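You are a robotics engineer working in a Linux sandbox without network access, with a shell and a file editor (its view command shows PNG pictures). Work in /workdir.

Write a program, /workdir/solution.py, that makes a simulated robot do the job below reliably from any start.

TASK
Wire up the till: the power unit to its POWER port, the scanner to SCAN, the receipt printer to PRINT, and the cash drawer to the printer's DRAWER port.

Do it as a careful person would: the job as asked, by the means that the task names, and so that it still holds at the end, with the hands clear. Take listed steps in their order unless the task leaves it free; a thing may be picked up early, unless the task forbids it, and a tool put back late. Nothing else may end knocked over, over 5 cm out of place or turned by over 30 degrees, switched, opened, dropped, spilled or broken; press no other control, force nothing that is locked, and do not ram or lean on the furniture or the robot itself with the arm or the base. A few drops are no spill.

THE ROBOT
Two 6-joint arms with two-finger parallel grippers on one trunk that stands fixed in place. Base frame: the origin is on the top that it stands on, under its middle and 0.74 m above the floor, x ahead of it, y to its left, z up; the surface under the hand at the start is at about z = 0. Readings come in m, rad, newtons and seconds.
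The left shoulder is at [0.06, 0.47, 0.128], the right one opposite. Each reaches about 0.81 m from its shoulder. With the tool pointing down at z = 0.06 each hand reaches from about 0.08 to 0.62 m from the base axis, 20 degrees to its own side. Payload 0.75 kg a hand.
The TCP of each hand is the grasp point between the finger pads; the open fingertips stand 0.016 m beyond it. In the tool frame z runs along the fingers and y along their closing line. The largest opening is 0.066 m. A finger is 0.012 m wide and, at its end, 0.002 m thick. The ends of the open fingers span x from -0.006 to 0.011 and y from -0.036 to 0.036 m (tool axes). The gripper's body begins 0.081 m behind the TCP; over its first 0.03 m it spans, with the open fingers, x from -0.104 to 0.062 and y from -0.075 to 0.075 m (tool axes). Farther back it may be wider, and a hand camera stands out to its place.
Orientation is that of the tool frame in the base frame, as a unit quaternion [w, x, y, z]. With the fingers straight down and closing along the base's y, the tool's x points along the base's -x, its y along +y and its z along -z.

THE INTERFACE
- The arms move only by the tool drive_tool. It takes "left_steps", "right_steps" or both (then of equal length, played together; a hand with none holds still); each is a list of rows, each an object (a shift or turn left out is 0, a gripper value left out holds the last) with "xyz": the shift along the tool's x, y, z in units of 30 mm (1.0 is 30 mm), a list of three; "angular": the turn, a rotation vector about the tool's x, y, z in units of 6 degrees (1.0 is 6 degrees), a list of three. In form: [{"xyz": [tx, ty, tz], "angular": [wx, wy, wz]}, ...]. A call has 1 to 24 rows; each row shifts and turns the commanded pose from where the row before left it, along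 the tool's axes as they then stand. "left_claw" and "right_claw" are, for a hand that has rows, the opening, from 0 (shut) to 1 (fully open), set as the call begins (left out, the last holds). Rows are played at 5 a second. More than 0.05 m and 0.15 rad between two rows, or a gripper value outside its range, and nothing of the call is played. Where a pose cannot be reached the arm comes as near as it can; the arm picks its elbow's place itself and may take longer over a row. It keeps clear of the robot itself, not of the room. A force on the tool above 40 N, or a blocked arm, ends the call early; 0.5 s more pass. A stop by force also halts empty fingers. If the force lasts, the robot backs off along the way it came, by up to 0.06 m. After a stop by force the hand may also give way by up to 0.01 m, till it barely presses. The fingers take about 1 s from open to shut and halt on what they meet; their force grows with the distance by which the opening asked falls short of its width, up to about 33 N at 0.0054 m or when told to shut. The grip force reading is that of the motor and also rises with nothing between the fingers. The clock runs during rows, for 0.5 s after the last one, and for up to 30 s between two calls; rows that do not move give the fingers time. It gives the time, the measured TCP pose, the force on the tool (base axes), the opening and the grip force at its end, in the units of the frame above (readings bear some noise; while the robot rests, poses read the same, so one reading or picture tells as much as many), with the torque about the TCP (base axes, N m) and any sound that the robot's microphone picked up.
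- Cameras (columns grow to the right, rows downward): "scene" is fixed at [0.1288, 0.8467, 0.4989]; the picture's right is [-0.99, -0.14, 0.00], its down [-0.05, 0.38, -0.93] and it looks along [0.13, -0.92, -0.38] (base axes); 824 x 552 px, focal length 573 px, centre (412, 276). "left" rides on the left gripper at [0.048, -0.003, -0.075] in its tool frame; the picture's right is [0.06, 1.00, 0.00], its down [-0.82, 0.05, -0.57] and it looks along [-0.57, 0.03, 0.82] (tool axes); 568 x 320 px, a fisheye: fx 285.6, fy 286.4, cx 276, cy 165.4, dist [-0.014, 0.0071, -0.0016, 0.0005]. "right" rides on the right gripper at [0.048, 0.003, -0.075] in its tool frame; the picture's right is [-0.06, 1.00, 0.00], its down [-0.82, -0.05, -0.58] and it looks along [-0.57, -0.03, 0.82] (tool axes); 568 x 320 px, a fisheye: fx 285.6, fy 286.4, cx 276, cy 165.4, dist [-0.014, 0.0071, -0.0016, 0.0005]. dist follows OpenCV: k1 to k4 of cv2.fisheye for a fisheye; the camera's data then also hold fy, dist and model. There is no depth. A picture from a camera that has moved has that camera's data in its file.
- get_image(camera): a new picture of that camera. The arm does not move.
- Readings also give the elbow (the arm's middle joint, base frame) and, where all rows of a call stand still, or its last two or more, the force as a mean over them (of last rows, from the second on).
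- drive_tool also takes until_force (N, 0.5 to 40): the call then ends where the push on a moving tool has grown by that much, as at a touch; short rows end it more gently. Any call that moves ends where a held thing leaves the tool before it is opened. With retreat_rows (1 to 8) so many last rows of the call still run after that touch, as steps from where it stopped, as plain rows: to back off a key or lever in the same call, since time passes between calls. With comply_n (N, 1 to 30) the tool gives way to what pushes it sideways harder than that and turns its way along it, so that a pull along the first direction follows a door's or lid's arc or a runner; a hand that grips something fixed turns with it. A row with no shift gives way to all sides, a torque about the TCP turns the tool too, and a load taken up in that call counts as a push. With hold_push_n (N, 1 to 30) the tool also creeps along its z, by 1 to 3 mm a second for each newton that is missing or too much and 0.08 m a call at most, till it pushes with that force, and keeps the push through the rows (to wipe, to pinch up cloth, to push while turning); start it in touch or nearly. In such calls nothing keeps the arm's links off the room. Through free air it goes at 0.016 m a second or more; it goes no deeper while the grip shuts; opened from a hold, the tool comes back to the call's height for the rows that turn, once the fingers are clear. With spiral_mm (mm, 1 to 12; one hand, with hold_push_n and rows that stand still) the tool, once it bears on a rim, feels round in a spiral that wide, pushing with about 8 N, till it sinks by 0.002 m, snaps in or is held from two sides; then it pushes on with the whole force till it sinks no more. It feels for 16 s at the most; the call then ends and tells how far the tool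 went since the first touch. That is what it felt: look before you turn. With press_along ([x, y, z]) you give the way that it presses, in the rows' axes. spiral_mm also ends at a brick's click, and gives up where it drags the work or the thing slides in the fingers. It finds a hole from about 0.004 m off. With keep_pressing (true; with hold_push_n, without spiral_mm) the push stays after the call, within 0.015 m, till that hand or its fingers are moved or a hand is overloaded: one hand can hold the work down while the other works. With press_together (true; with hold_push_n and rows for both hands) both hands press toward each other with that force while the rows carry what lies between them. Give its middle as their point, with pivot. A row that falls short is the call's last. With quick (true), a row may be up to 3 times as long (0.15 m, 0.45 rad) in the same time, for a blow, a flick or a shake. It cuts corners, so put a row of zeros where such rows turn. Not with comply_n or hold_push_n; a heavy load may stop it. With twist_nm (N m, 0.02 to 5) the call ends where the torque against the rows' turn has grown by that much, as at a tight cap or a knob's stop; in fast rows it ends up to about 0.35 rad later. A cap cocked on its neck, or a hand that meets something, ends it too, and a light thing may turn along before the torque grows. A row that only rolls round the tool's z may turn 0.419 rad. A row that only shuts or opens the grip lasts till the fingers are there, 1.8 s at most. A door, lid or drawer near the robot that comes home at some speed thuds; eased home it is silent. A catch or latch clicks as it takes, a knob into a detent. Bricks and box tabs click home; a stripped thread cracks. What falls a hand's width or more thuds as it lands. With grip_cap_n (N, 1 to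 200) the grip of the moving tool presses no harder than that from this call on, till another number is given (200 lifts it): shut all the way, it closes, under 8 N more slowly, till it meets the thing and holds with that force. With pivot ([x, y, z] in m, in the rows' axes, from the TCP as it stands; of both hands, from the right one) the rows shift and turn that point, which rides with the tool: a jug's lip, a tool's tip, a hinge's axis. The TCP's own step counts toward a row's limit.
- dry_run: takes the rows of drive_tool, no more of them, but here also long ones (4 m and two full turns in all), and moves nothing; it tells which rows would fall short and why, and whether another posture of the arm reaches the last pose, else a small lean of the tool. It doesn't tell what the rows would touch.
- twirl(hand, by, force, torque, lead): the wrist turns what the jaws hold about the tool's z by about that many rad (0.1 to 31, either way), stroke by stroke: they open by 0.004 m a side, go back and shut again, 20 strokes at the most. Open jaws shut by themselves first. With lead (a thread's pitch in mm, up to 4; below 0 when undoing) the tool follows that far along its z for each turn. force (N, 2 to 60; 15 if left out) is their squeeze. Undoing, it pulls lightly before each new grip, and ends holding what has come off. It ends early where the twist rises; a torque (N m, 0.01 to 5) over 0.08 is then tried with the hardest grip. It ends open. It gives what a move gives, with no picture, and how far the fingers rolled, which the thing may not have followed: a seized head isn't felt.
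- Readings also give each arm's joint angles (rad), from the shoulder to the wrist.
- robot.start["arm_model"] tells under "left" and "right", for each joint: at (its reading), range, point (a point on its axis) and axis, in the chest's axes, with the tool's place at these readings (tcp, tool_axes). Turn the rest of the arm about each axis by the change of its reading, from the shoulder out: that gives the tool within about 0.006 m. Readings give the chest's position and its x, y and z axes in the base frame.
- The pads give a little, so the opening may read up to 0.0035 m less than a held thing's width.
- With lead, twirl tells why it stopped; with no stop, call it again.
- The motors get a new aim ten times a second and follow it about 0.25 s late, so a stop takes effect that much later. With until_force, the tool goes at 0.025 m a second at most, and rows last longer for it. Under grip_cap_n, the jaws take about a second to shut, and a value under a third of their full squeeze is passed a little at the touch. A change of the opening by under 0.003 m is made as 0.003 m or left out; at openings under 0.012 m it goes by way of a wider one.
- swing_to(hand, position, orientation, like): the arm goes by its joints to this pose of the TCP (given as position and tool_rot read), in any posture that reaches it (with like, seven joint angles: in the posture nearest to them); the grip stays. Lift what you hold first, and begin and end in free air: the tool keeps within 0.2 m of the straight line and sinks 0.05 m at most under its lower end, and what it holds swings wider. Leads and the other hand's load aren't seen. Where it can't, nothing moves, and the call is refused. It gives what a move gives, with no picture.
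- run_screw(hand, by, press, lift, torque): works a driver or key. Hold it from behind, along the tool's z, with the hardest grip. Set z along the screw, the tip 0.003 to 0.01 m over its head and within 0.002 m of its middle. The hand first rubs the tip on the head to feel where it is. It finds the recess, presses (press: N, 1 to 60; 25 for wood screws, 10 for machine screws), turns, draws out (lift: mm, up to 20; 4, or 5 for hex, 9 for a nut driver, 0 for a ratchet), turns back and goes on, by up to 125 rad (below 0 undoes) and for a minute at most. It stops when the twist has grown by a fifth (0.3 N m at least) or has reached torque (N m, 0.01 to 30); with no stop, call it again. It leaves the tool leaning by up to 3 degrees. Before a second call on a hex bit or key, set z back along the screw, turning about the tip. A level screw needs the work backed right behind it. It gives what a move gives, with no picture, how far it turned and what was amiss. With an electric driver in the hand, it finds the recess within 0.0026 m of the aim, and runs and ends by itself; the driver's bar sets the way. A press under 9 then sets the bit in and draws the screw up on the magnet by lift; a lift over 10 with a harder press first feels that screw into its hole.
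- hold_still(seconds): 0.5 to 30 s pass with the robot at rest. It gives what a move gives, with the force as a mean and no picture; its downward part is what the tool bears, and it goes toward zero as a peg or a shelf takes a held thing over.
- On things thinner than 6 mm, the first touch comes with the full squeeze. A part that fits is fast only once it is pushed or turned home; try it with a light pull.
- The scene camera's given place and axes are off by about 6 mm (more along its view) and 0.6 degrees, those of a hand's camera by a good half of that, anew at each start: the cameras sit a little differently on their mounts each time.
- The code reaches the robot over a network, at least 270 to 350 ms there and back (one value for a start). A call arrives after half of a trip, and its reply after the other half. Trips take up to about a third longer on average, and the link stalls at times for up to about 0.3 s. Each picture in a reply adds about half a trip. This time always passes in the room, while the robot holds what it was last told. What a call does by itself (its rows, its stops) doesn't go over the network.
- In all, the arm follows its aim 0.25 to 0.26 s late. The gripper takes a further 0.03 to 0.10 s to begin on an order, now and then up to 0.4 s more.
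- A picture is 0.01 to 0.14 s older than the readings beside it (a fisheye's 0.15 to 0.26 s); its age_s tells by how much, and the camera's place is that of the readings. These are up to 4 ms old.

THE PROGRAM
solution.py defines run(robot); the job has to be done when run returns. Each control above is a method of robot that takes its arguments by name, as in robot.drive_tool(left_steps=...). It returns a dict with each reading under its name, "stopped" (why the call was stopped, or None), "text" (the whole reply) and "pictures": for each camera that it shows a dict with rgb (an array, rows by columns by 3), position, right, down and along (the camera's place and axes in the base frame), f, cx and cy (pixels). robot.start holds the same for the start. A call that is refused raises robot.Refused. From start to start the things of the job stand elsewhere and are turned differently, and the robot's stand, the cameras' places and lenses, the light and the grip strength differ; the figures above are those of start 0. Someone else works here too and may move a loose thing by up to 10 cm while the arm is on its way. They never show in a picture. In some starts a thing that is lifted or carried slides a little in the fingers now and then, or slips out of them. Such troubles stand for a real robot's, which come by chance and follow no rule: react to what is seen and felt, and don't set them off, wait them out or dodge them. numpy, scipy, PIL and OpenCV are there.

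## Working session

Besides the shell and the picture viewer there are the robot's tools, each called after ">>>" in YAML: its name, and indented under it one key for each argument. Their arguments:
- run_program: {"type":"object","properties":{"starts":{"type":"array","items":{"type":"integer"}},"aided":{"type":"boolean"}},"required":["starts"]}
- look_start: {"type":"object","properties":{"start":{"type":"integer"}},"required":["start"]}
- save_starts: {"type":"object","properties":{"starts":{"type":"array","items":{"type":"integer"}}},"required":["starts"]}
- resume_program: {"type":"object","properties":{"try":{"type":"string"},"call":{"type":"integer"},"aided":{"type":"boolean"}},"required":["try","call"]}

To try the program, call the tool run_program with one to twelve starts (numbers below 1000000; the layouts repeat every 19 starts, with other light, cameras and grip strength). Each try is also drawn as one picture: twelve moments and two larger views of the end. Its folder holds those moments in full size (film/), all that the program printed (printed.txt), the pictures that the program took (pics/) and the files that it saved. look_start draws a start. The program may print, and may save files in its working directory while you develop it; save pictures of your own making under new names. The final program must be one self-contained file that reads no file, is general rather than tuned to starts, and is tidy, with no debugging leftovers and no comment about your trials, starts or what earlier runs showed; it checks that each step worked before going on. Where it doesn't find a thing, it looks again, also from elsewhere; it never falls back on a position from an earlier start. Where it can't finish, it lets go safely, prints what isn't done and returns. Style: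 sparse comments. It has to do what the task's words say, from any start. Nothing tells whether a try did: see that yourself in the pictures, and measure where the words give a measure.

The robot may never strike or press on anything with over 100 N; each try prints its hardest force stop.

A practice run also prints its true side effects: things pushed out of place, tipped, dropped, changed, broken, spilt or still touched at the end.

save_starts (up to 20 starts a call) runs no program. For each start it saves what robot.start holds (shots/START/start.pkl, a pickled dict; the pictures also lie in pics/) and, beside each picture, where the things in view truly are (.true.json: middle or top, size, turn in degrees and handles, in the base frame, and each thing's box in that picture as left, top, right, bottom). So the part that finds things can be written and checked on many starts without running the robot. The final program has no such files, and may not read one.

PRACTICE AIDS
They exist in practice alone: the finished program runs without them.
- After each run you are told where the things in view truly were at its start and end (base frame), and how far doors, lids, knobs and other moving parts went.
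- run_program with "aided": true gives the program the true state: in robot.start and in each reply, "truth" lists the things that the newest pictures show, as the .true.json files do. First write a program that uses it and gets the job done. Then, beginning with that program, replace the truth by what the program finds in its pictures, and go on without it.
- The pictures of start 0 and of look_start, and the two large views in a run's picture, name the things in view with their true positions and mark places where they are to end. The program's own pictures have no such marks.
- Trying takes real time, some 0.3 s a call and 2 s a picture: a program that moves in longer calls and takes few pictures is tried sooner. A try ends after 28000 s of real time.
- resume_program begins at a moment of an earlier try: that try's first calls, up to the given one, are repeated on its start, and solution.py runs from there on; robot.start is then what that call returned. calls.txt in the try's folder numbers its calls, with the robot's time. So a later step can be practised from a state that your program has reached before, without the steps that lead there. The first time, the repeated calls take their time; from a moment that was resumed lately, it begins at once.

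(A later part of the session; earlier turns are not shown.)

```bash
cd /workdir; wc -l src/*.py; cat src/f_job.py
```

```text
   82 src/a_geom.py
  198 src/b_face.py
  279 src/c_plug.py
  131 src/d_arm.py
  246 src/e_rig.py
  666 src/f_job.py
 1602 total
# ---------------------------------------------------------------- the job
LEADS = (('red', 'OUT', 'POWER'), ('blue', 'SCANNER', 'SCAN'),
         ('black', 'PRINTER', 'PRINT'), ('yellow', 'LOCK', 'DRAWER'))
PINCH = np.array([0.004, 0, 0.011])
TETHER = 0.38
# A plug whose best grasp costs more than this is first pulled free by its cable.
AWKWARD = 5.5
PATCH = [v.ravel() for v in np.meshgrid(*[np.linspace(-1, 1, 11)] * 2)]
PIECE = np.outer(np.linspace(-0.007, 0.007, 8), [1, 0, 0])
HOME = {colour: length + 0.001 for colour, length in TIP.items()}


def grasp_pose(plug, along, skew, tilt, lean, gap, height):
    """The tool pinching a lying plug `along` from its middle, with the fingertips `height` over its underside."""
    M = tool_pose(0, 0, 0, heading(plug) + skew, tilt, lean)
    corners = [(x, side * (gap / 2 + 0.001), 0.016) for x in (-0.005, 0.0105) for side in (1, -1)]
    lowest = apply(M, corners)[:, 2].min()
    place = apply(plug, (along, 0, 0))
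    z = max(place[2] - LYING, 0) + height - lowest
    M[:3, 3] = *(place - apply(M, PINCH))[:2], z
    return M


def laid_flat(plug, yaw):
    return frame(rot(2, np.radians(yaw)), (*plug[:2, 3], LYING))


def wariness(grasp, tried):
    """The cost of a grasp for being like ones that were tried before."""
    return sum(2 / (1 + norm(to_vector(inv(F) @ grasp) / np.repeat((0.008, 0.2), 3)) ** 2) for F in tried)


def squared(held):
    """A plug's pose in the tool once the pads have lined it up."""
    x = held[:3, 0] * [1, 0, 1]
    x /= norm(x)
    return frame(np.c_[x, (0, 1, 0), np.cross(x, (0, 1, 0))], held[:3, 3] * [1, 0, 1])


class Job(Rig):

    def __init__(self, robot):
        super().__init__(robot)
        self.pictures = []
        self.tried, self.pinched = [], []
        self.home = set()
        self.random = np.random.default_rng(0)

    def seat(self, port, colour, depth=None):
        """The pose of a plug whose tip is `depth` inside a port, or fully home."""
        return self.port(port) @ shift((HOME[colour] if depth is None else depth) - TIP[colour] - BODY[0] / 2)

    # ---- finding

    def scan(self, arm, colour, expected=None):
        """Takes a picture and returns the loose plugs of a colour in it."""
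        pic = self.look(arm)
        for port, each in self.seated.items():
            pic['free'] &= 1 - silhouette(pic, self.seat(port, each), 1.25 * BOX)
        plugs = {c: find_plugs(pic, c, self.row[0, 3] - 0.003, expected if c == colour else None) for c in TIP}
        # A black plug in the place of a coloured one is its shadow.
        coloured = plugs['red'] + plugs['blue'] + plugs['yellow']
        plugs['black'] = [M for M in plugs['black'] if all(norm((M - P)[:3, 3]) > 0.014 for P in coloured)]
        self.pictures.append(dict(pic, plugs=plugs))
        return plugs[colour]

    def search(self, colour, y, wanted):
        """Looks over the counter, beginning round y, until so many loose plugs of a colour are seen."""
        front, plugs = self.row[0, 3], []
        views = [(front - 0.10, y, 0.22, 0), (front - 0.2, y, 0.22, 0), (front - 0.10, y - 0.15, 0.2, 0),
                 (front - 0.10, y + 0.15, 0.2, 0), (0.1, y, 0.22, 0)]
        views += [(x, 0.2 * side, 0.2, yaw * side) for side in (np.sign(y), -np.sign(y))
                  for x, yaw in ((0.14, 120), (0.2, 90))]
        views += [(x, across, 0.17, yaw) for across in sorted(np.arange(-0.4, 0.45, 0.16), key=lambda v: abs(v - y))
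                  for x, yaw in ((front - 0.08, 90 * np.sign(-across)), (0.16, 0), (front - 0.06, 0))]
        for x, across, z, yaw in views:
            across = np.clip(across, -0.36, 0.36) + self.random.uniform(-0.01, 0.01)
            arms = self.arms if across > 0 else self.arms[::-1]
            arm = next((a for a in arms for tilt, drop in ((0, 0), (0, 0.06), (15, 0.08))
                        if self.travel(a, tool_pose(x, across, z - drop, yaw, tilt))), None)
            if arm:
                for M in self.scan(arm, colour):
                    plugs = [P for P in plugs if norm(P[:3, 3] - M[:3, 3]) > 0.016] + [M]
            if len(plugs) >= wanted:
                break
        return plugs

    def hover(self, arm, place, distances):
        """Brings the camera over a place, facing along it if it can."""
        views = sorted(itertools.product((0, 15, 30, 45), (0, 20, -20, 45, -45, 90, -90), distances),
                       key=lambda view: view[0] / 15 + abs(view[1]) / 25 + abs(view[2] - distances[0]) * 20)
        return any(self.travel(arm, tool_pose(*place[:3, 3], heading(place) + turn, tilt) @ shift(z=-distance))
                   for tilt, turn, distance in views)

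    def inspect(self, arm, colour, plug):
        """Looks at a plug and the cable behind it from close above, and returns the plug's pose."""
        if self.hover(arm, plug @ shift(-0.08), (0.12, 0.15, 0.09)):
            self.scan(arm, colour)
        for turn in (0, 0.7, -0.7):
            if self.hover(arm, plug @ frame(rot(2, turn)), (0.09, 0.12)):
                found = [M for M in self.scan(arm, colour, plug) if norm((M - plug)[:3, 3]) < 0.13]
                if found:
                    return min(found, key=lambda M: norm((M - plug)[:3, 3]))
        self.tried.append(plug)
        raise Trouble('the plug is not where it was seen')

    def sampler(self, measure):
        """A function that reads a measure of the latest pictures at points in the room."""
        layers = [(pic, inv(pic['camera']), measure(pic)) for pic in self.pictures[-4:]]

        def read(points):
            values = np.full(len(points), 0.1)
            for pic, to_camera, layer in layers:
                uv = project(pic, apply(to_camera, points))[None]
                seen = sample(pic['free'], uv, cv2.INTER_NEAREST)[0] > 0
                values[seen] = sample(layer, uv)[0, seen]
            return values

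        return read

    def crowding(self, plug, colour, whole_lead=False):
        """A function that tells how much of some points is covered by anything but this plug (or its lead)."""
        def others(pic):
            own = silhouette(pic, plug, 1.15 * BOX, BOX * (1, 0.5, 0.6) - (0.028, 0, 0.001)) | whole_lead
            nose = silhouette(pic, plug, BOX * (0.6, 1, 0.9) + (0.023, 0, 0))
            ignored = {'black': nose, colour: own | nose}
            return np.max([lead_cover(pic, c) * (1 - ignored.get(c, 0)) for c in TIP], 0)

        read, neighbours = self.sampler(others), []
        for c, M in [(c, M) for pic in self.pictures[-4:] for c in TIP for M in pic['plugs'][c]]:
            if c != colour or norm(M[:3, 3] - plug[:3, 3]) > 0.016:
                neighbours = [P for P in neighbours if norm(P[:3, 3] - M[:3, 3]) > 0.014] + [M]

        def covered(points):
            values = read(points)
            for M in neighbours:
                x, y, _ = apply(inv(M), points).T
                values[(abs(x - 0.004) < 0.026) & (abs(y) < 0.009)] = 3
            return values.mean()

        return covered

    def trace(self, colour, plug):
        """Follows the cable behind a plug: the length up to, and a level frame at, each centimetre of it."""
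        read = self.sampler(lambda pic: lead_cover(pic, colour))
        site = frame(rot(2, np.radians(heading(plug))), (*plug[:2, 3], CABLE)) @ shift(-0.03)
        for length in np.arange(0.04, 0.165, 0.01):
            bends = [(site @ frame(rot(2, a)) @ shift(-0.01), a) for a in np.radians(np.arange(-30, 31, 5))]
            site = max(bends, key=lambda bend: read(apply(bend[0], PIECE)).mean() - 0.2 * abs(bend[1]))[0]
            yield length, site

    def loops_round(self, colour, plug):
        """The plugged leads between whose ports a plug lies, except those that its own lead has to cross."""
        spans = {c: sorted(self.port(p)[1, 3] for p in ports) for c, *ports in LEADS}
        return {c for c, (low, high) in spans.items() if c != colour and c in self.seated.values()
                and low - 0.04 < plug[1, 3] < high and not any(low < y < high for y in spans[colour])}

    def snag(self, colour, plug):
        """How far behind a plug a lead lies across it, or a plugged one that it would hook; 0 if none does."""
        spine = apply(plug, np.linspace((-0.026, 0, 0.005), (0.012, 0, 0.005), 39))
        crossed = self.sampler(lambda pic: other_leads(pic, colour))(spine).max() > 0.8
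        readers = [self.sampler(lambda pic: lead_cover(pic, c)) for c in self.loops_round(colour, plug)]
        return max((length for length, site in self.trace(colour, plug) for read in readers
                    if read(apply(site, 1.5 * PIECE + (0.012, 0, 0))).max() > 0.8), default=0.03 * crossed)

    # ---- planning

    def port_path(self, arm, colour, port, held, room=0.004):
        """The arm's joints in front of a port and at it, if it can put a plug in that it holds so."""
        path = [arm.joints_for(self.seat(port, colour, depth) @ inv(held)) for depth in (-0.022, HOME[colour])]
        if all(q is not None for q in path) and self.is_clear(arm, path, 0.028, room, 0.005):
            return path
        return None

    def carry_legs(self, arm, start, end):
        """The legs of a low move between two tool poses that keeps off the devices, or None."""
        a, b = arm.numbers(start), arm.numbers(end)
        ways = sorted(itertools.product((0.06, 0.09, 0.04, 0.12, 0.02), (0.02, 0.045, 0.07, 0), (0.5, 0, 1)),
                      key=lambda way: abs(way[0] - 0.07) + 2 * (way[1] or 0.1) + 0.05 * abs(way[2] - 0.5))
        asked = 0
        for back, rise, late in ways:
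            x, z = self.row[0, 3] - back, max(a[2], b[2]) + rise
            over_a, over_b = np.r_[min(a[0], x), a[1], z, a[3:]], np.r_[min(b[0], x), b[1], z, b[3:]]
            turn = [] if late == 0.5 else [np.r_[over_b[:3], a[3:]] if late else np.r_[over_a[:3], b[3:]]]
            stops, legs = [a, over_a, *turn, over_b, b], []
            for A, B in zip(stops, stops[1:]):
                legs.append(arm.line(tool_pose(*A), tool_pose(*B), 0.014))
                room = 0 if A is a else 0.004 if B is b or not rise else 0.01
                if not self.is_clear(arm, legs[-1], 0.018, room, -0.002):
                    break
            else:
                if self.accepts(arm, sum(legs, [])):
                    return legs
                asked += 1
                if asked == 4:
                    break
        return None

    def approach(self, arm, grasp, width):
        """The arm's joints on the way down to a grasp and up again, if it keeps clear."""
        poses = grasp @ shift(z=-0.045), grasp @ shift(z=-0.02), grasp, shift(z=0.03) @ grasp
        path = [arm.joints_for(M) for M in poses]
        return path if all(q is not None for q in path) and self.is_clear(arm, path, width, 0.006, -1) else None

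    def grasps(self, arm, colour, plug, port, covered):
        """Ways to take a plug, best first: (cost, tool pose, opening, joints). With no port, just to move it."""
        alongs = (-0.003, 0.001, -0.008) if port else (-0.003, 0.007, -0.009)
        tilts = (32, 28, 24, 40, 16) if port else (20, 35, 5, -15)
        skews = (0, 12, -12, 24, -24) + (() if port else (38, -38))
        failed = sum(norm(F[:2, 3] - plug[:2, 3]) < 0.025 for F in self.tried)
        choices = []
        for along, skew in itertools.product(alongs, skews):
            width = 0.027 + 0.0003 * abs(skew)
            M, (x, y) = plug @ frame(rot(2, np.radians(skew)), (along, 0, 0)), PATCH
            between = covered(apply(M, np.c_[0.012 * x + 0.003, 0.007 * y, 0 * x + 0.008]))
            beside = max(covered(apply(M, np.c_[0.008 * x - 0.001, side * width / 2 + 0.005 * y, 0 * x - 0.003]))
                         for side in (1, -1))
            for tilt, lean in itertools.product(tilts, (0, 8, -8, 16, -16)):
                M = grasp_pose(plug, along, skew, tilt, lean, width, 0.0042 if beside > 0.1 else 0.002)
                cost = abs(along - alongs[0]) * 120 + abs(tilt - tilts[0]) / 12 + 7 * beside + 40 * between
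                cost += abs(skew / 12) ** 1.6 + abs(lean / 8) ** 1.6 + 3 * failed + wariness(M, self.tried)
                choices.append((cost, M, width))
        for cost, M, width in sorted(choices, key=lambda choice: choice[0]):
            path = self.approach(arm, M, width)
            if path and port:
                held = squared(inv(M) @ plug)
                goal = self.port_path(arm, colour, port, held)
                # The plug may tip a little in the fingers.
                tipped = (self.port_path(arm, colour, port, held @ frame(rot(1, a)), 0.002) for a in (0.06, -0.06))
                path = goal and all(tipped) and abs(goal[0][5] - path[2][5]) < 3.6 and path + goal
            if path:
                yield cost, M, width, path

    def pinches(self, arm, colour, plug, covered, beyond):
        """Ways to take a plug's cable beyond some length, best first: (length, cable frame, tool pose, opening)."""
        read, choices = self.sampler(lambda pic: lead_cover(pic, colour)), []
        sites = [(length, site) for length, site in self.trace(colour, plug)
                 if length > beyond and read(apply(site, PIECE)).mean() > 0.6]
        for (length, site), skew in itertools.product(sites, (0, 20, -20, 40, -40, 55, -55)):
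            width, (x, y) = 0.018 + 0.0002 * abs(skew), PATCH
            jaws = np.c_[0.01 * x, (width / 2 + 0.004) * y, 0 * x]
            crowd = covered(apply(site @ frame(rot(2, np.radians(skew))), jaws))
            for tilt, lean in itertools.product((10, 25, -10, 35), (0, 8, -8, 16, -16)):
                M = grasp_pose(site, 0, skew, tilt, lean, width, -0.0005)
                cost = 20 * length + abs(skew) / 25 + abs(lean) / 6 + abs(tilt - 10) / 20
                choices.append((cost + 25 * crowd + 2 * wariness(M, self.pinched), length, site, M, width))
        for _, length, site, M, width in sorted(choices, key=lambda choice: choice[0]):
            if self.approach(arm, M, width):
                note('pinch', _, length, site[:3, 3] * 1000, heading(site), arm.numbers(M)[3:])
                yield length, site, M, width

    def best_grasp(self, arm, colour, plug, port, covered):
        """The best grasp that the arm can get to and go on from: (cost, tool pose, opening)."""
        for cost, M, width, path in itertools.islice(self.grasps(arm, colour, plug, port, covered), 60):
            if not self.accepts(arm, path) or not self.route(arm, M @ shift(z=-0.045), width):
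                continue
            end = self.seat(port, colour, -0.022) @ inv(squared(inv(M) @ plug)) if port else shift(-0.02, 0, 0.02) @ M
            if self.carry_legs(arm, shift(z=0.02) @ M, end):
                return cost, M, width
        return np.inf, None, None

    # ---- handling

    def grip(self, arm, grasp):
        """Goes down from above a grasp and closes the fingers. Returns where the tool then was."""
< truncated lines 274-397 >
..."
        aim, q, first = arm.aim, arm.q, tip()
        axes, rates = self.port(port)[:3, :3], arm.rates(arm.q)
        lever = (self.port(port) @ first - arm.tool())[:3, 3]
        load = rates.T @ np.r_[axes[:, 0], np.cross(lever, axes[:, 0])] / STIFFNESS
        roll, yaw = (np.linalg.solve(rates, np.r_[np.cross(lever, w), w]) for w in np.radians(axes.T[::2]))
        rocking = np.repeat([roll + yaw, -roll - yaw, yaw - roll, roll - yaw], 2, 0)
        # The shoulder gives way, and the arm counts as blocked if it lags by more.
        most = min(28, 0.118 / abs(load).max())
        depths, side, self.snapped = [first[0, 3]], np.zeros(3), False
        for force, rock in ((0, 0), (6, 0), (11, 0), (16, 0), (20, 0.7), (24, 1), (28, 1.5), (28, 2), (28, 2), (36, 2)):
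            reach = max(depths[-1], 0.004) - depths[0]
            push = min(force, most * max(1, force / 28)) * load
            goal = aim + push + np.linalg.solve(rates, np.r_[axes @ (side + (reach, 0, 0)), 0, 0, 0])
            aims = [(arm.aim + goal) / 2] + (list(goal + rock * rocking) if rock else []) + [goal]
            try:
                self.play(arm, aims)
            except Trouble:
                note('stop', force, tip()[:3, 3] * 1000, self.snapped)
                return self.snapped or tip()[0, 3] > 0.006
            now = tip()[:3, 3]
            note('press', force, now * 1000, arm.force, self.snapped)
            depths.append(now[0])
            if force < 1:
                first[1:3, 3] = now[1:]
            else:
                side[1:] -= 0.7 * (now - first[:3, 3])[1:]
            stalled = force > 15 and now[0] < max(min(0.0055, depths[1] + 0.001), min(0.0075, depths[1] + 0.0005))
            missed = (stalled and depths[0] < 0.003) or (force > 10 and now[0] < 0.0033)
            if self.snapped or missed or -arm.force @ axes[:, 0] > 32 or now[0] > HOME[colour] + 0.004:
                break
        self.play(arm, list(np.linspace(arm.aim, arm.q + aim - q, 3)[1:]))
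        return self.snapped or (depths[-1] > 0.006 and not missed)

    def withdraw(self, arm, tip):
        self.glide(arm, shift(-0.022 - tip()[0, 3]) @ arm.tool())

    def insert(self, arm, colour, port):
        """Puts the plug that is held in front of a port into it, and lets go."""
        for offset in np.array([(0, 0), (0, -0.7), (0, -1.8), (0, 1.5)]) / 1000:
            tip = self.align(arm, colour, port, offset)
            if self.press(arm, colour, port, tip):
                return self.release(arm)
            self.withdraw(arm, tip)
        raise Trouble('the plug did not find the hole')

    def look_at_port(self, arm, colour, port):
        """The pose of the plug in a port, seen from above; None if there is no plug."""
        seat = self.seat(port, colour)
        for back, tilt in ((0.012, 12), (0.03, 25), (0.04, 35)):
            if self.travel(arm, shift(-back) @ tool_pose(*seat[:3, 3], 0, tilt) @ shift(z=-0.055), 0.04):
                pic = self.look(arm)
                fit = locate_camera(pic, inv(self.row) @ pic['camera'], 6, (0.002, 0.005))
                camera = self.row @ fit[0] if fit else pic['camera']
                note('port', port)
                M = fit_plugged(pic, colour, inv(camera) @ seat)
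                if M is not None:
                    return camera @ M
        return None

    def regrip(self, colour, port, plug):
        """Takes a plug that sticks in a port. Returns the arm that holds it, or None."""
        arms = sorted(self.arms, key=lambda arm: abs(arm.shoulder[1] - plug[1, 3]))
        for distance, arm, tilt in itertools.product((0.045, 0.028), arms, (32, 24, 40)):
            grasp = grasp_pose(plug, -0.003, 0, tilt, 0, 0.027, 0.002)
            if (self.port_path(arm, colour, port, squared(inv(grasp) @ plug))
                    and self.travel(arm, grasp @ shift(z=-distance), 0.027)):
                self.take(arm, plug, grasp)
                return arm
        return None

    def confirm(self, arm, colour, port):
        """Makes sure that the plug in a port is home; if it is not, takes it afresh and pushes again."""
        self.home.discard(port)
        self.seated.pop(port, None)
        for attempt in range(5):
            plug = self.look_at_port(arm, colour, port)
            if plug is None:
                break
            off = to_vector(inv(self.seat(port, colour)) @ plug)
            short, askew = -off[0], norm(off[4:]) > 0.1
            if short < 0.0022 and not askew:
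                self.home.add(port)
            else:
                arm = self.regrip(colour, port, plug)
            if port in self.home or arm is None:
                self.seated[port] = colour
                return
            if attempt == 4:
                break
            tip = self.tracker(arm, colour, port)
            if short > 0.003 and (askew or attempt % 2):
                self.withdraw(arm, tip)
                self.insert(arm, colour, port)
            else:
                self.press(arm, colour, port, tip)
                self.release(arm)
        raise Trouble(f'no plug is home in {port}')

    def is_slack(self, colour, place, length=0):
        """Whether the part of a lead that is `length` behind its loose plug can be brought to a place."""
        anchors = [self.seat(port, c)[:3, 3] for port, c in self.seated.items() if c == colour]
        return all(norm(place[:3, 3] - anchor) < TETHER - length for anchor in anchors)

    def good_spots(self, colour, port, spots, covered):
        """Of some (cost, pose) for a plug, those from which it can be taken to its port, best first."""
        patch = np.c_[0.028 * PATCH[0] + 0.003, 0.024 * PATCH[1], 0 * PATCH[0] - 0.004]
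        spots = [(cost + 25 * covered(apply(M, patch)), M) for cost, M in spots
                 if M[0, 3] < self.row[0, 3] - 0.07 and self.is_slack(colour, M)]
        return (M for _, M in sorted(spots, key=lambda spot: spot[0]) if self.is_handy(colour, M, port))

    def move_aside(self, arm, colour, plug, port):
        """Lays a plug down where it can be taken for its port. Returns whether it could."""
        covered = self.crowding(plug, colour)
        _, grasp, width = self.best_grasp(arm, colour, plug, None, covered)
        if grasp is None:
            return False
        held = squared(inv(grasp) @ plug)
        turns = np.array((0, 25, -25, -50, -90)) * np.sign(heading(plug))
        steps = itertools.product(np.arange(-0.09, 0.16, 0.03), np.arange(-0.18, 0.19, 0.03), turns)
        spots = [(10 * np.hypot(x, y) + abs(turn) / 40, shift(x, y) @ laid_flat(plug, heading(plug) + turn))
                 for x, y, turn in steps if np.hypot(x, y) > 0.04]
        for spot in self.good_spots(colour, port, spots, covered):
            q = arm.joints_for(spot @ inv(held))
            if (q is not None and self.is_clear(arm, [q], width, 0.008, -1)
                    and self.carry_legs(arm, shift(z=0.02) @ grasp, shift(z=0.012) @ spot @ inv(held))):
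                note('aside', spot[:3, 3] * 1000, heading(spot))
                self.pick(arm, colour, plug, grasp, width)
                self.carry(arm, shift(z=0.012) @ spot)
                self.let_go(arm)
                return True
        return False

    def pull_free(self, arm, colour, plug, port, snag):
        """Draws a plug into the open by its raised cable, so that other leads slide off. Returns whether it could."""
        covered = self.crowding(plug, colour, whole_lead=True)
        for length, site, grasp, width in itertools.islice(self.pinches(arm, colour, plug, covered, snag), 25):
            x, y, _ = plug[:3, 3] - site[:3, 3]
            bearing = np.degrees(np.arctan2(y, x))
            spots = [(12 * distance + abs(turn) / 57, laid_flat(plug, bearing + turn) @ shift(-distance))
                     for turn in range(-60, 61, 15) for distance in max(0.05, snag + 0.02) + 0.02 * np.arange(6)]
            spots = [(cost, M) for cost, M in spots
                     if apply(M, (-length, 0, 0))[0] > 0.03 and self.is_slack(colour, M @ shift(-length), length)]
            for spot in itertools.islice(self.good_spots(colour, port, spots, covered), 12):
                step = apply(spot, (-length, 0, 0))[:2] - site[:2, 3]
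                rise = min(0.8 * length, 0.08)
                stops = [shift(*part * step, z) @ grasp
                         for part, z in ((0, 0.008), (0.1, rise), (0.7, rise), (1, 0.008))]
                legs = [arm.line(A, B, 0.01) for A, B in zip(stops, stops[1:])]
                if (all(self.is_clear(arm, leg, width, 0.005, 0) for leg in legs) and self.accepts(arm, sum(legs, []))
                        and self.travel(arm, grasp @ shift(z=-0.045), width)):
                    note('pull', spot[:3, 3] * 1000, heading(spot))
                    self.pinched.append(grasp)
                    self.grip(arm, grasp)
                    for stop in stops:
                        self.glide(arm, stop)
                        note('pulling', arm.gap, arm.force)
                    self.release(arm)
                    return True
        return False

    def is_handy(self, colour, plug, port):
        """Whether an arm could take a plug lying so with a plain grasp and put it into the port."""
        for arm, tilt in itertools.product(self.arms, (32, 24)):
            grasp = grasp_pose(plug, -0.003, 0, tilt, 0, 0.027, 0.002)
            q = arm.joints_for(grasp)
            if q is not None and np.all(self.clearance(arm, q, 0.027) > (0.008, -1, 0.045)):
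                if self.port_path(arm, colour, port, squared(inv(grasp) @ plug)):
                    return True
        return False

    def choose_end(self, colour, ports):
        """Finds the loose ends of a lead and picks the easiest: (arm, plug, port)."""
        ports = sorted(ports, key=lambda p: -PORTS[p][0])
        middle = np.mean([self.port(p)[1, 3] for p in ports])
        plugs = sorted(self.search(colour, middle, len(ports)), key=lambda M: -M[1, 3])
        if not plugs:
            raise Trouble(f'no loose {colour} plug was found')
        if len(plugs) >= len(ports) == 2:
            pairs = [(plugs[0], ports[0]), (plugs[-1], ports[1])]
        else:
            pairs = [(M, ports[0 if heading(M) > 0 else -1]) for M in plugs]
        options = []
        for (plug, port), arm in itertools.product(pairs, self.arms):
            grasps = self.grasps(arm, colour, plug, port, self.crowding(plug, colour))
            cost = min(next(grasps, (np.inf,))[0], AWKWARD + 3)
            reach = norm(plug[:3, 3] - arm.shoulder) + 4 * abs(self.port(port)[1, 3] - arm.shoulder[1])
            # A lead that is pushed rather than pulled can roll its other plug over, or shove it deeper into a loop.
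            other = max((M for M, _ in pairs), key=lambda M: norm((M - plug)[:2, 3]))
            pushed = max(norm((other - plug)[:2, 3]) - norm((other - self.port(port))[:2, 3]), 0)
            deeper = self.loops_round(colour, other) & self.loops_round(colour, other @ shift(pushed / 2))
            variety = self.random.uniform(0, 1.5 * max(len(self.tried) - 1, 0))
            options.append((cost + 2 * reach + (75 if deeper else 25) * pushed + variety, arm, plug, port))
        note('options', [(round(c, 1), a.name[0], M[:2, 3].round(3).tolist(), round(heading(M)), p) for c, a, M, p in options])
        return min(options, key=lambda option: option[0])[1:]

    def connect_end(self, colour, ports):
        """One attempt at one loose end of a lead; a plug that lies awkwardly is only moved into the open."""
        arm, plug, port = self.choose_end(colour, ports)
        plug = self.inspect(arm, colour, plug)
        cost, grasp, width = self.best_grasp(arm, colour, plug, port, self.crowding(plug, colour))
        note('grasp', colour, port, arm.name, plug[:3, 3] * 1000, heading(plug), cost, None if grasp is None else arm.numbers(grasp)[3:])
        snag = self.snag(colour, plug) if len(self.pinched) < 3 else 0
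        if snag or cost > AWKWARD + 1.5 * len(self.pinched):
            note('snag', snag)
            if any(self.pull_free(a, colour, plug, port, snag) for a in (arm, self.other(arm))):
                return
        if grasp is None:
            if self.move_aside(arm, colour, plug, port):
                return
            self.tried.append(plug)
            raise Trouble('the plug cannot be taken')
        self.pick(arm, colour, plug, grasp, width)
        self.check_hold(arm, colour)
        if self.port_path(arm, colour, port, arm.held, 0.002) is None:
            raise Trouble('the plug cannot be put in the way it is held')
        self.carry(arm, self.seat(port, colour, -0.022))
        try:
            self.insert(arm, colour, port)
        except Trouble as trouble:
            note('TROUBLE', trouble)
            self.recover()
        self.confirm(arm, colour, port)
        self.tried, self.pinched = [], []

    def connect(self, colour, *ports):
        self.tried, self.pinched = [], []
        for _ in range(12):
            missing = [p for p in ports if p not in self.seated]
            if not missing:
                return
            try:
                self.connect_end(colour, missing)
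            except Trouble as trouble:
                note('TROUBLE', trouble)
                self.recover()

    def recover(self):
        for arm in self.arms:
            if arm.held is not None or arm.tool()[2, 3] < 0.045:
                for step in (self.let_go, self.release):
                    try:
                        step(arm)
                        break
                    except Trouble:
                        continue

    def check_all(self):
        """Looks at every plug once more; those that have come out count as loose again."""
        for port in [port for port in PORTS if port in self.seated]:
            try:
                self.confirm(self.left if self.port(port)[1, 3] > 0.04 else self.right, self.seated[port], port)
            except Trouble as trouble:
                note('TROUBLE', trouble)
                self.recover()


def run(robot):
    job = Job(robot)
    try:
        for arm in (job.right, job.left):
            job.calibrate(arm)
        note('calib', job.row[:3, 3] * 1000, [(a.errors * 1000).round() for a in job.arms], [a.eye for a in job.arms])
        for _ in range(3):
            for lead in LEADS:
                job.connect(*lead)
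            job.check_all()
            if len(job.home) == len(PORTS):
                break
    except Trouble as trouble:
        print('Stopped:', trouble)
    for arm in job.arms:
        try:
            job.park(arm)
        except Trouble as trouble:
            print(f'The {arm.name} arm is not parked: {trouble}')
    missing = [port for _, *ports in LEADS for port in ports if port not in job.home]
    print('Not plugged in: ' + ', '.join(missing) if missing else 'All four leads are plugged in.')
```

```bash
cd /workdir; cat dev/x4.py; cat dev/xb.sh; cat dev/build.sh; cat dev/final.py
```

```text
def over_roll(job,G,arm,colour,L,H,far,drag,sides=(1,-1)):
    plug=arm.tool()@arm.held; note('far',far)
    steps=itertools.product(np.arange(-0.18,0.19,0.03),np.arange(-0.24,0.25,0.03),(0,20,-20,40,-40,60,-60),sides)
    spots=[]
    for x,y,t,side in steps:
        p=plug[:2,3]+(x,y); d=p-far; bearing=np.degrees(np.arctan2(d[1],d[0]))
        spots.append((30*abs(norm(d)-drag)+3*np.hypot(x,y)+abs(t)/40,shift(x,y)@laid_flat(plug,bearing+t),side))
    for cost,spot,side in sorted(spots,key=lambda s:s[0]):
        if not job.is_slack(colour,spot): continue
        way=np.vstack([np.linspace(a,b,8) for a,b in (((0.02,0),(H,0.5)),((H,0.5),(H,L)),((H,L),(0.025,0.95)))])
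        path=[arm.joints_for(shift(z=z)@spot@frame(rot(0,side*a))@inv(arm.held)) for z,a in way]
        if any(q is None for q in path) or abs(np.diff(path,axis=0)).max()>0.6: continue
        if job.is_clear(arm,path,0.027,0.04,0.004) and job.accepts(arm,path) and job.carry_legs(arm,arm.tool(arm.aim),shift(z=0.02)@spot@inv(arm.held)):
            note('SPOT',cost,spot[:3,3]*1000,heading(spot),side); job.carry(arm,shift(z=0.02)@spot)
            job.play(arm,path[:16],rest=3); scene(job); job.play(arm,path[16:]); break
    else: note('no spot')
    lowest=min(apply(arm.tool()@arm.held,HULL)[:,2].min(),job.clearance(arm,arm.q,0.027)[1])
    job.glide(arm,shift(z=0.002-lowest)@arm.tool())
    note('down',(arm.tool()@arm.held)[:3,3]*1000,arm.force)
    job.release(arm)
def experiment(job,G):
    globals().update({k:G[k] for k in 'shift laid_flat heading frame rot inv apply HULL grasp_pose norm Trouble'.split()})
    for L,H,drag in ((1.6,0.1,0.41),(1.9,0.14,0.41),(2.2,0.2,0.39),(1.9,0.14,0.41),(2.2,0.2,0.39)):
        far=min(job.search('black',-0.1,2),key=lambda M:M[1,3])[:2,3]
        arm=side_grab(job,G,'black',lambda M:M[1,3],[job.right])
        note('try',L,H,drag)
        over_roll(job,G,arm,'black',L,H,far,drag)
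    arm=side_grab(job,G,'black',lambda M:M[1,3]); job.let_go(arm)
# xb.sh KEY "seated dict" experiment-file [limit]
cd /workdir; sh dev/build.sh ${4:-8}; (echo "KEY='$1'; SEATED=$2"; cat dev/$3 dev/stubx.py) >> solution.py
cd /workdir; cat src/?_*.py > dev/job.py
python3 - <<Q
s=open('/workdir/dev/job.py').read(); compile(s,'job','exec')
open('/workdir/solution.py','w').write('LIMIT=${1:-4}\nSOURCE='+repr(s)+'\n'+open('/workdir/dev/stub.py').read())
Q
"""Builds the self-contained program from src, without the notes."""
import ast,glob,sys
src=''.join(open(f).read() for f in sorted(glob.glob('/workdir/src/?_*.py')))
lines=src.split('\n'); drop=set()
for n in ast.walk(ast.parse(src)):
    if isinstance(n,ast.Expr) and isinstance(n.value,ast.Call) and getattr(n.value.func,'id','')=='note':
        a=n.value.args
        if a and getattr(a[0],'value','')=='TROUBLE':
            lines[n.lineno-1]=' '*n.col_offset+"print(f'Setback: {trouble}')"
        else: drop|=set(range(n.lineno-1,n.end_lineno))
out='\n'.join(l for i,l in enumerate(lines) if i not in drop).rstrip('\n')+'\n'
compile(out,'solution','exec'); assert 'note(' not in out
open(sys.argv[1] if len(sys.argv)>1 else '/workdir/solution.py','w').write(out)
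print(len(out.split('\n')),'lines; longest',max(map(len,out.split('\n'))))
```

```bash
cd /workdir; sed -n 270,400p src/f_job.py
```

```text
            self.creep(arm, (grasp - arm.tool())[:3, 3])
            note('descent', (arm.tool() - grasp)[:3, 3] * 1000, arm.force)
            if not 0.001 < arm.tool()[2, 3] - grasp[2, 3] < 0.0045:
                break
        reached = arm.tool()
        if norm((reached - grasp)[:3, 3]) > 0.0055 or reached[2, 3] - grasp[2, 3] > 0.0045:
            raise Trouble('the fingers did not get down')
        self.play(arm, [], 0, rest=5)
        note('gap', arm.gap)
        return reached

    def take(self, arm, plug, grasp):
        arm.held = squared(inv(self.grip(arm, grasp)) @ plug)
        if arm.gap < 0.003:
            raise Trouble('the fingers missed the plug')

    def pick(self, arm, colour, plug, grasp, width):
        """Takes a lying plug and lifts it a little."""
        self.tried.append(grasp)
        if not self.travel(arm, grasp @ shift(z=-0.045), width):
            raise Trouble('no way to the plug')
        seen, share = fit_lying(unhidden(self.look(arm), colour), colour, plug)
        moved = to_vector(inv(plug) @ seen)
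        note('hover', moved * 1000, share)
        if share < 0.3 or norm(moved[:2]) > 0.007 or abs(moved[5]) > 0.2:
            raise Trouble('the plug has moved')
        self.take(arm, seen, shift(*(seen - plug)[:2, 3]) @ grasp)
        self.glide(arm, shift(z=0.02) @ arm.tool())

    def refit_held(self, arm, colour, pic):
        """Measures how the plug sits in the fingers, where it may have slid. Returns how well its outline fits."""
        if arm.gap < 0.012:
            raise Trouble('the plug has slipped')
        eye = arm.camera_in_tool()
        M, support = fit_held(pic, colour, inv(eye) @ arm.held)
        note('held', arm.gap, to_vector(inv(arm.held) @ eye @ M) * 1000, support)
        if support >= 10:
            arm.held = eye @ M
        return support

    def check_hold(self, arm, colour):
        """Makes sure that the fingers hold the plug as planned, and no other lead with it."""
        pic, planned, tries = self.look(arm), arm.held, len(self.tried)
        support = self.refit_held(arm, colour, pic)
        between = silhouette(pic, pic['camera'] @ inv(arm.camera_in_tool()) @ arm.held, 0.8 * BOX) & pic['free']
        foreign = other_leads(pic, colour)[between > 0].sum() / (between.sum() + 1)
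        slid = norm((arm.held - planned)[:3, 3])
        note('hold', support, foreign, arm.gap, slid)
        square = 0.015 < arm.gap < 0.01595 + 0.0002 * tries and slid < 0.0045 + 0.0005 * tries
        if support < 12 or foreign > 0.06 or not square:
            raise Trouble('the fingers do not hold the plug alone and squarely')

    def carry(self, arm, goal):
        """Brings the held plug to the pose `goal`."""
        legs = self.carry_legs(arm, arm.tool(arm.aim), goal @ inv(arm.held))
        if legs is None:
            raise Trouble('no way to carry the plug')
        for leg in legs:
            self.play(arm, leg, rest=0)
            if arm.gap < 0.003:
                raise Trouble('the plug has slipped out')

    def let_go(self, arm):
        """Sets down what the hand holds, opens it and draws it back."""
        if arm.held is not None and arm.gap > 0.003:
            tip = apply(arm.tool() @ arm.held, (0.03, 0, 0))
            if tip[0] > self.row[0, 3] - 0.015:
                self.glide(arm, shift(self.row[0, 3] - 0.02 - tip[0]) @ arm.tool())
            lowest = min(apply(arm.tool() @ arm.held, HULL)[:, 2].min(), self.clearance(arm, arm.q, arm.gap)[1])
            self.glide(arm, shift(z=0.002 - lowest) @ arm.tool())
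        self.release(arm)

    def release(self, arm):
        arm.held = None
        self.pictures = []
        self.play(arm, [], 0.027, rest=3)
        for away in (arm.tool() @ shift(z=-0.045), shift(z=0.04) @ arm.tool(), shift(-0.02, 0, 0.02) @ arm.tool()):
            path = arm.line(arm.tool(), away, 0.012)
            if self.is_clear(arm, path, 0.027, min(0.003, self.clearance(arm, arm.q, 0.027)[0] - 0.001), -1):
                return self.play(arm, path)

    def tip_pose(self, arm, colour, port):
        """Sees where the held plug's tip is, in the port's frame."""
        pic = self.look(arm)
        if colour == 'black':
            pic['free'] &= 1 - silhouette(pic, self.port(port), *dark_edges(port))
        self.refit_held(arm, colour, pic)
        camera = inv(self.row) @ pic['camera']
        fit = locate_camera(pic, camera, 6, (0.002, 0.005))
        if fit:
            note('face', to_vector(inv(camera) @ fit[0]) * 1000, fit[2])
            camera = fit[0]
        plug = self.row @ camera @ inv(arm.camera_in_tool()) @ arm.held
        return inv(self.port(port)) @ plug @ shift(BODY[0] / 2 + TIP[colour])

    def tracker(self, arm, colour, port):
        """Looks at the held plug and returns a function that gives its tip's pose from the joint readings."""
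        in_tool = inv(arm.tool()) @ self.port(port) @ self.tip_pose(arm, colour, port)
        return lambda: inv(self.port(port)) @ arm.tool() @ in_tool

    def align(self, arm, colour, port, offset):
        """Brings the tip just before the hole and returns its tracker."""
        tip = self.tracker(arm, colour, port)
        for depth in (-0.012, -0.005) * 3:
            note('tip', to_vector(tip()) * 1000)
            move = self.port(port) @ shift(depth, *offset) @ inv(self.port(port) @ tip())
            self.glide(arm, move @ arm.tool(), step=0.003)
            tip = self.tracker(arm, colour, port)
            if depth > -0.01 and norm(to_vector(tip())[3:]) < 0.05:
                break
        for attempt in range(6):
            note('tip', to_vector(tip()) * 1000)
            miss = np.r_[-0.001, offset] - tip()[:3, 3]
            if miss[0] < 0.002 and norm(miss[1:]) < 0.0007 + 0.0001 * attempt:
                break
            self.creep(arm, miss * (1, 0.7, 0.7), 0.02 * (miss[0] < 1.5 * norm(miss[1:])))
        return tip

    def press(self, arm, colour, port, tip):
        """Pushes the plug along the port's axis, harder step by step, till it snaps in. Returns whether it is in."""
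        aim, q, first = arm.aim, arm.q, tip()
        axes, rates = self.port(port)[:3, :3], arm.rates(arm.q)
        lever = (self.port(port) @ first - arm.tool())[:3, 3]
        load = rates.T @ np.r_[axes[:, 0], np.cross(lever, axes[:, 0])] / STIFFNESS
        roll, yaw = (np.linalg.solve(rates, np.r_[np.cross(lever, w), w]) for w in np.radians(axes.T[::2]))
        rocking = np.repeat([roll + yaw, -roll - yaw, yaw - roll, roll - yaw], 2, 0)
        # The shoulder gives way, and the arm counts as blocked if it lags by more.
        most = min(28, 0.118 / abs(load).max())
        depths, side, self.snapped = [first[0, 3]], np.zeros(3), False
        for force, rock in ((0, 0), (6, 0), (11, 0), (16, 0), (20, 0.7), (24, 1), (28, 1.5), (28, 2), (28, 2), (36, 2)):
            reach = max(depths[-1], 0.004) - depths[0]
```

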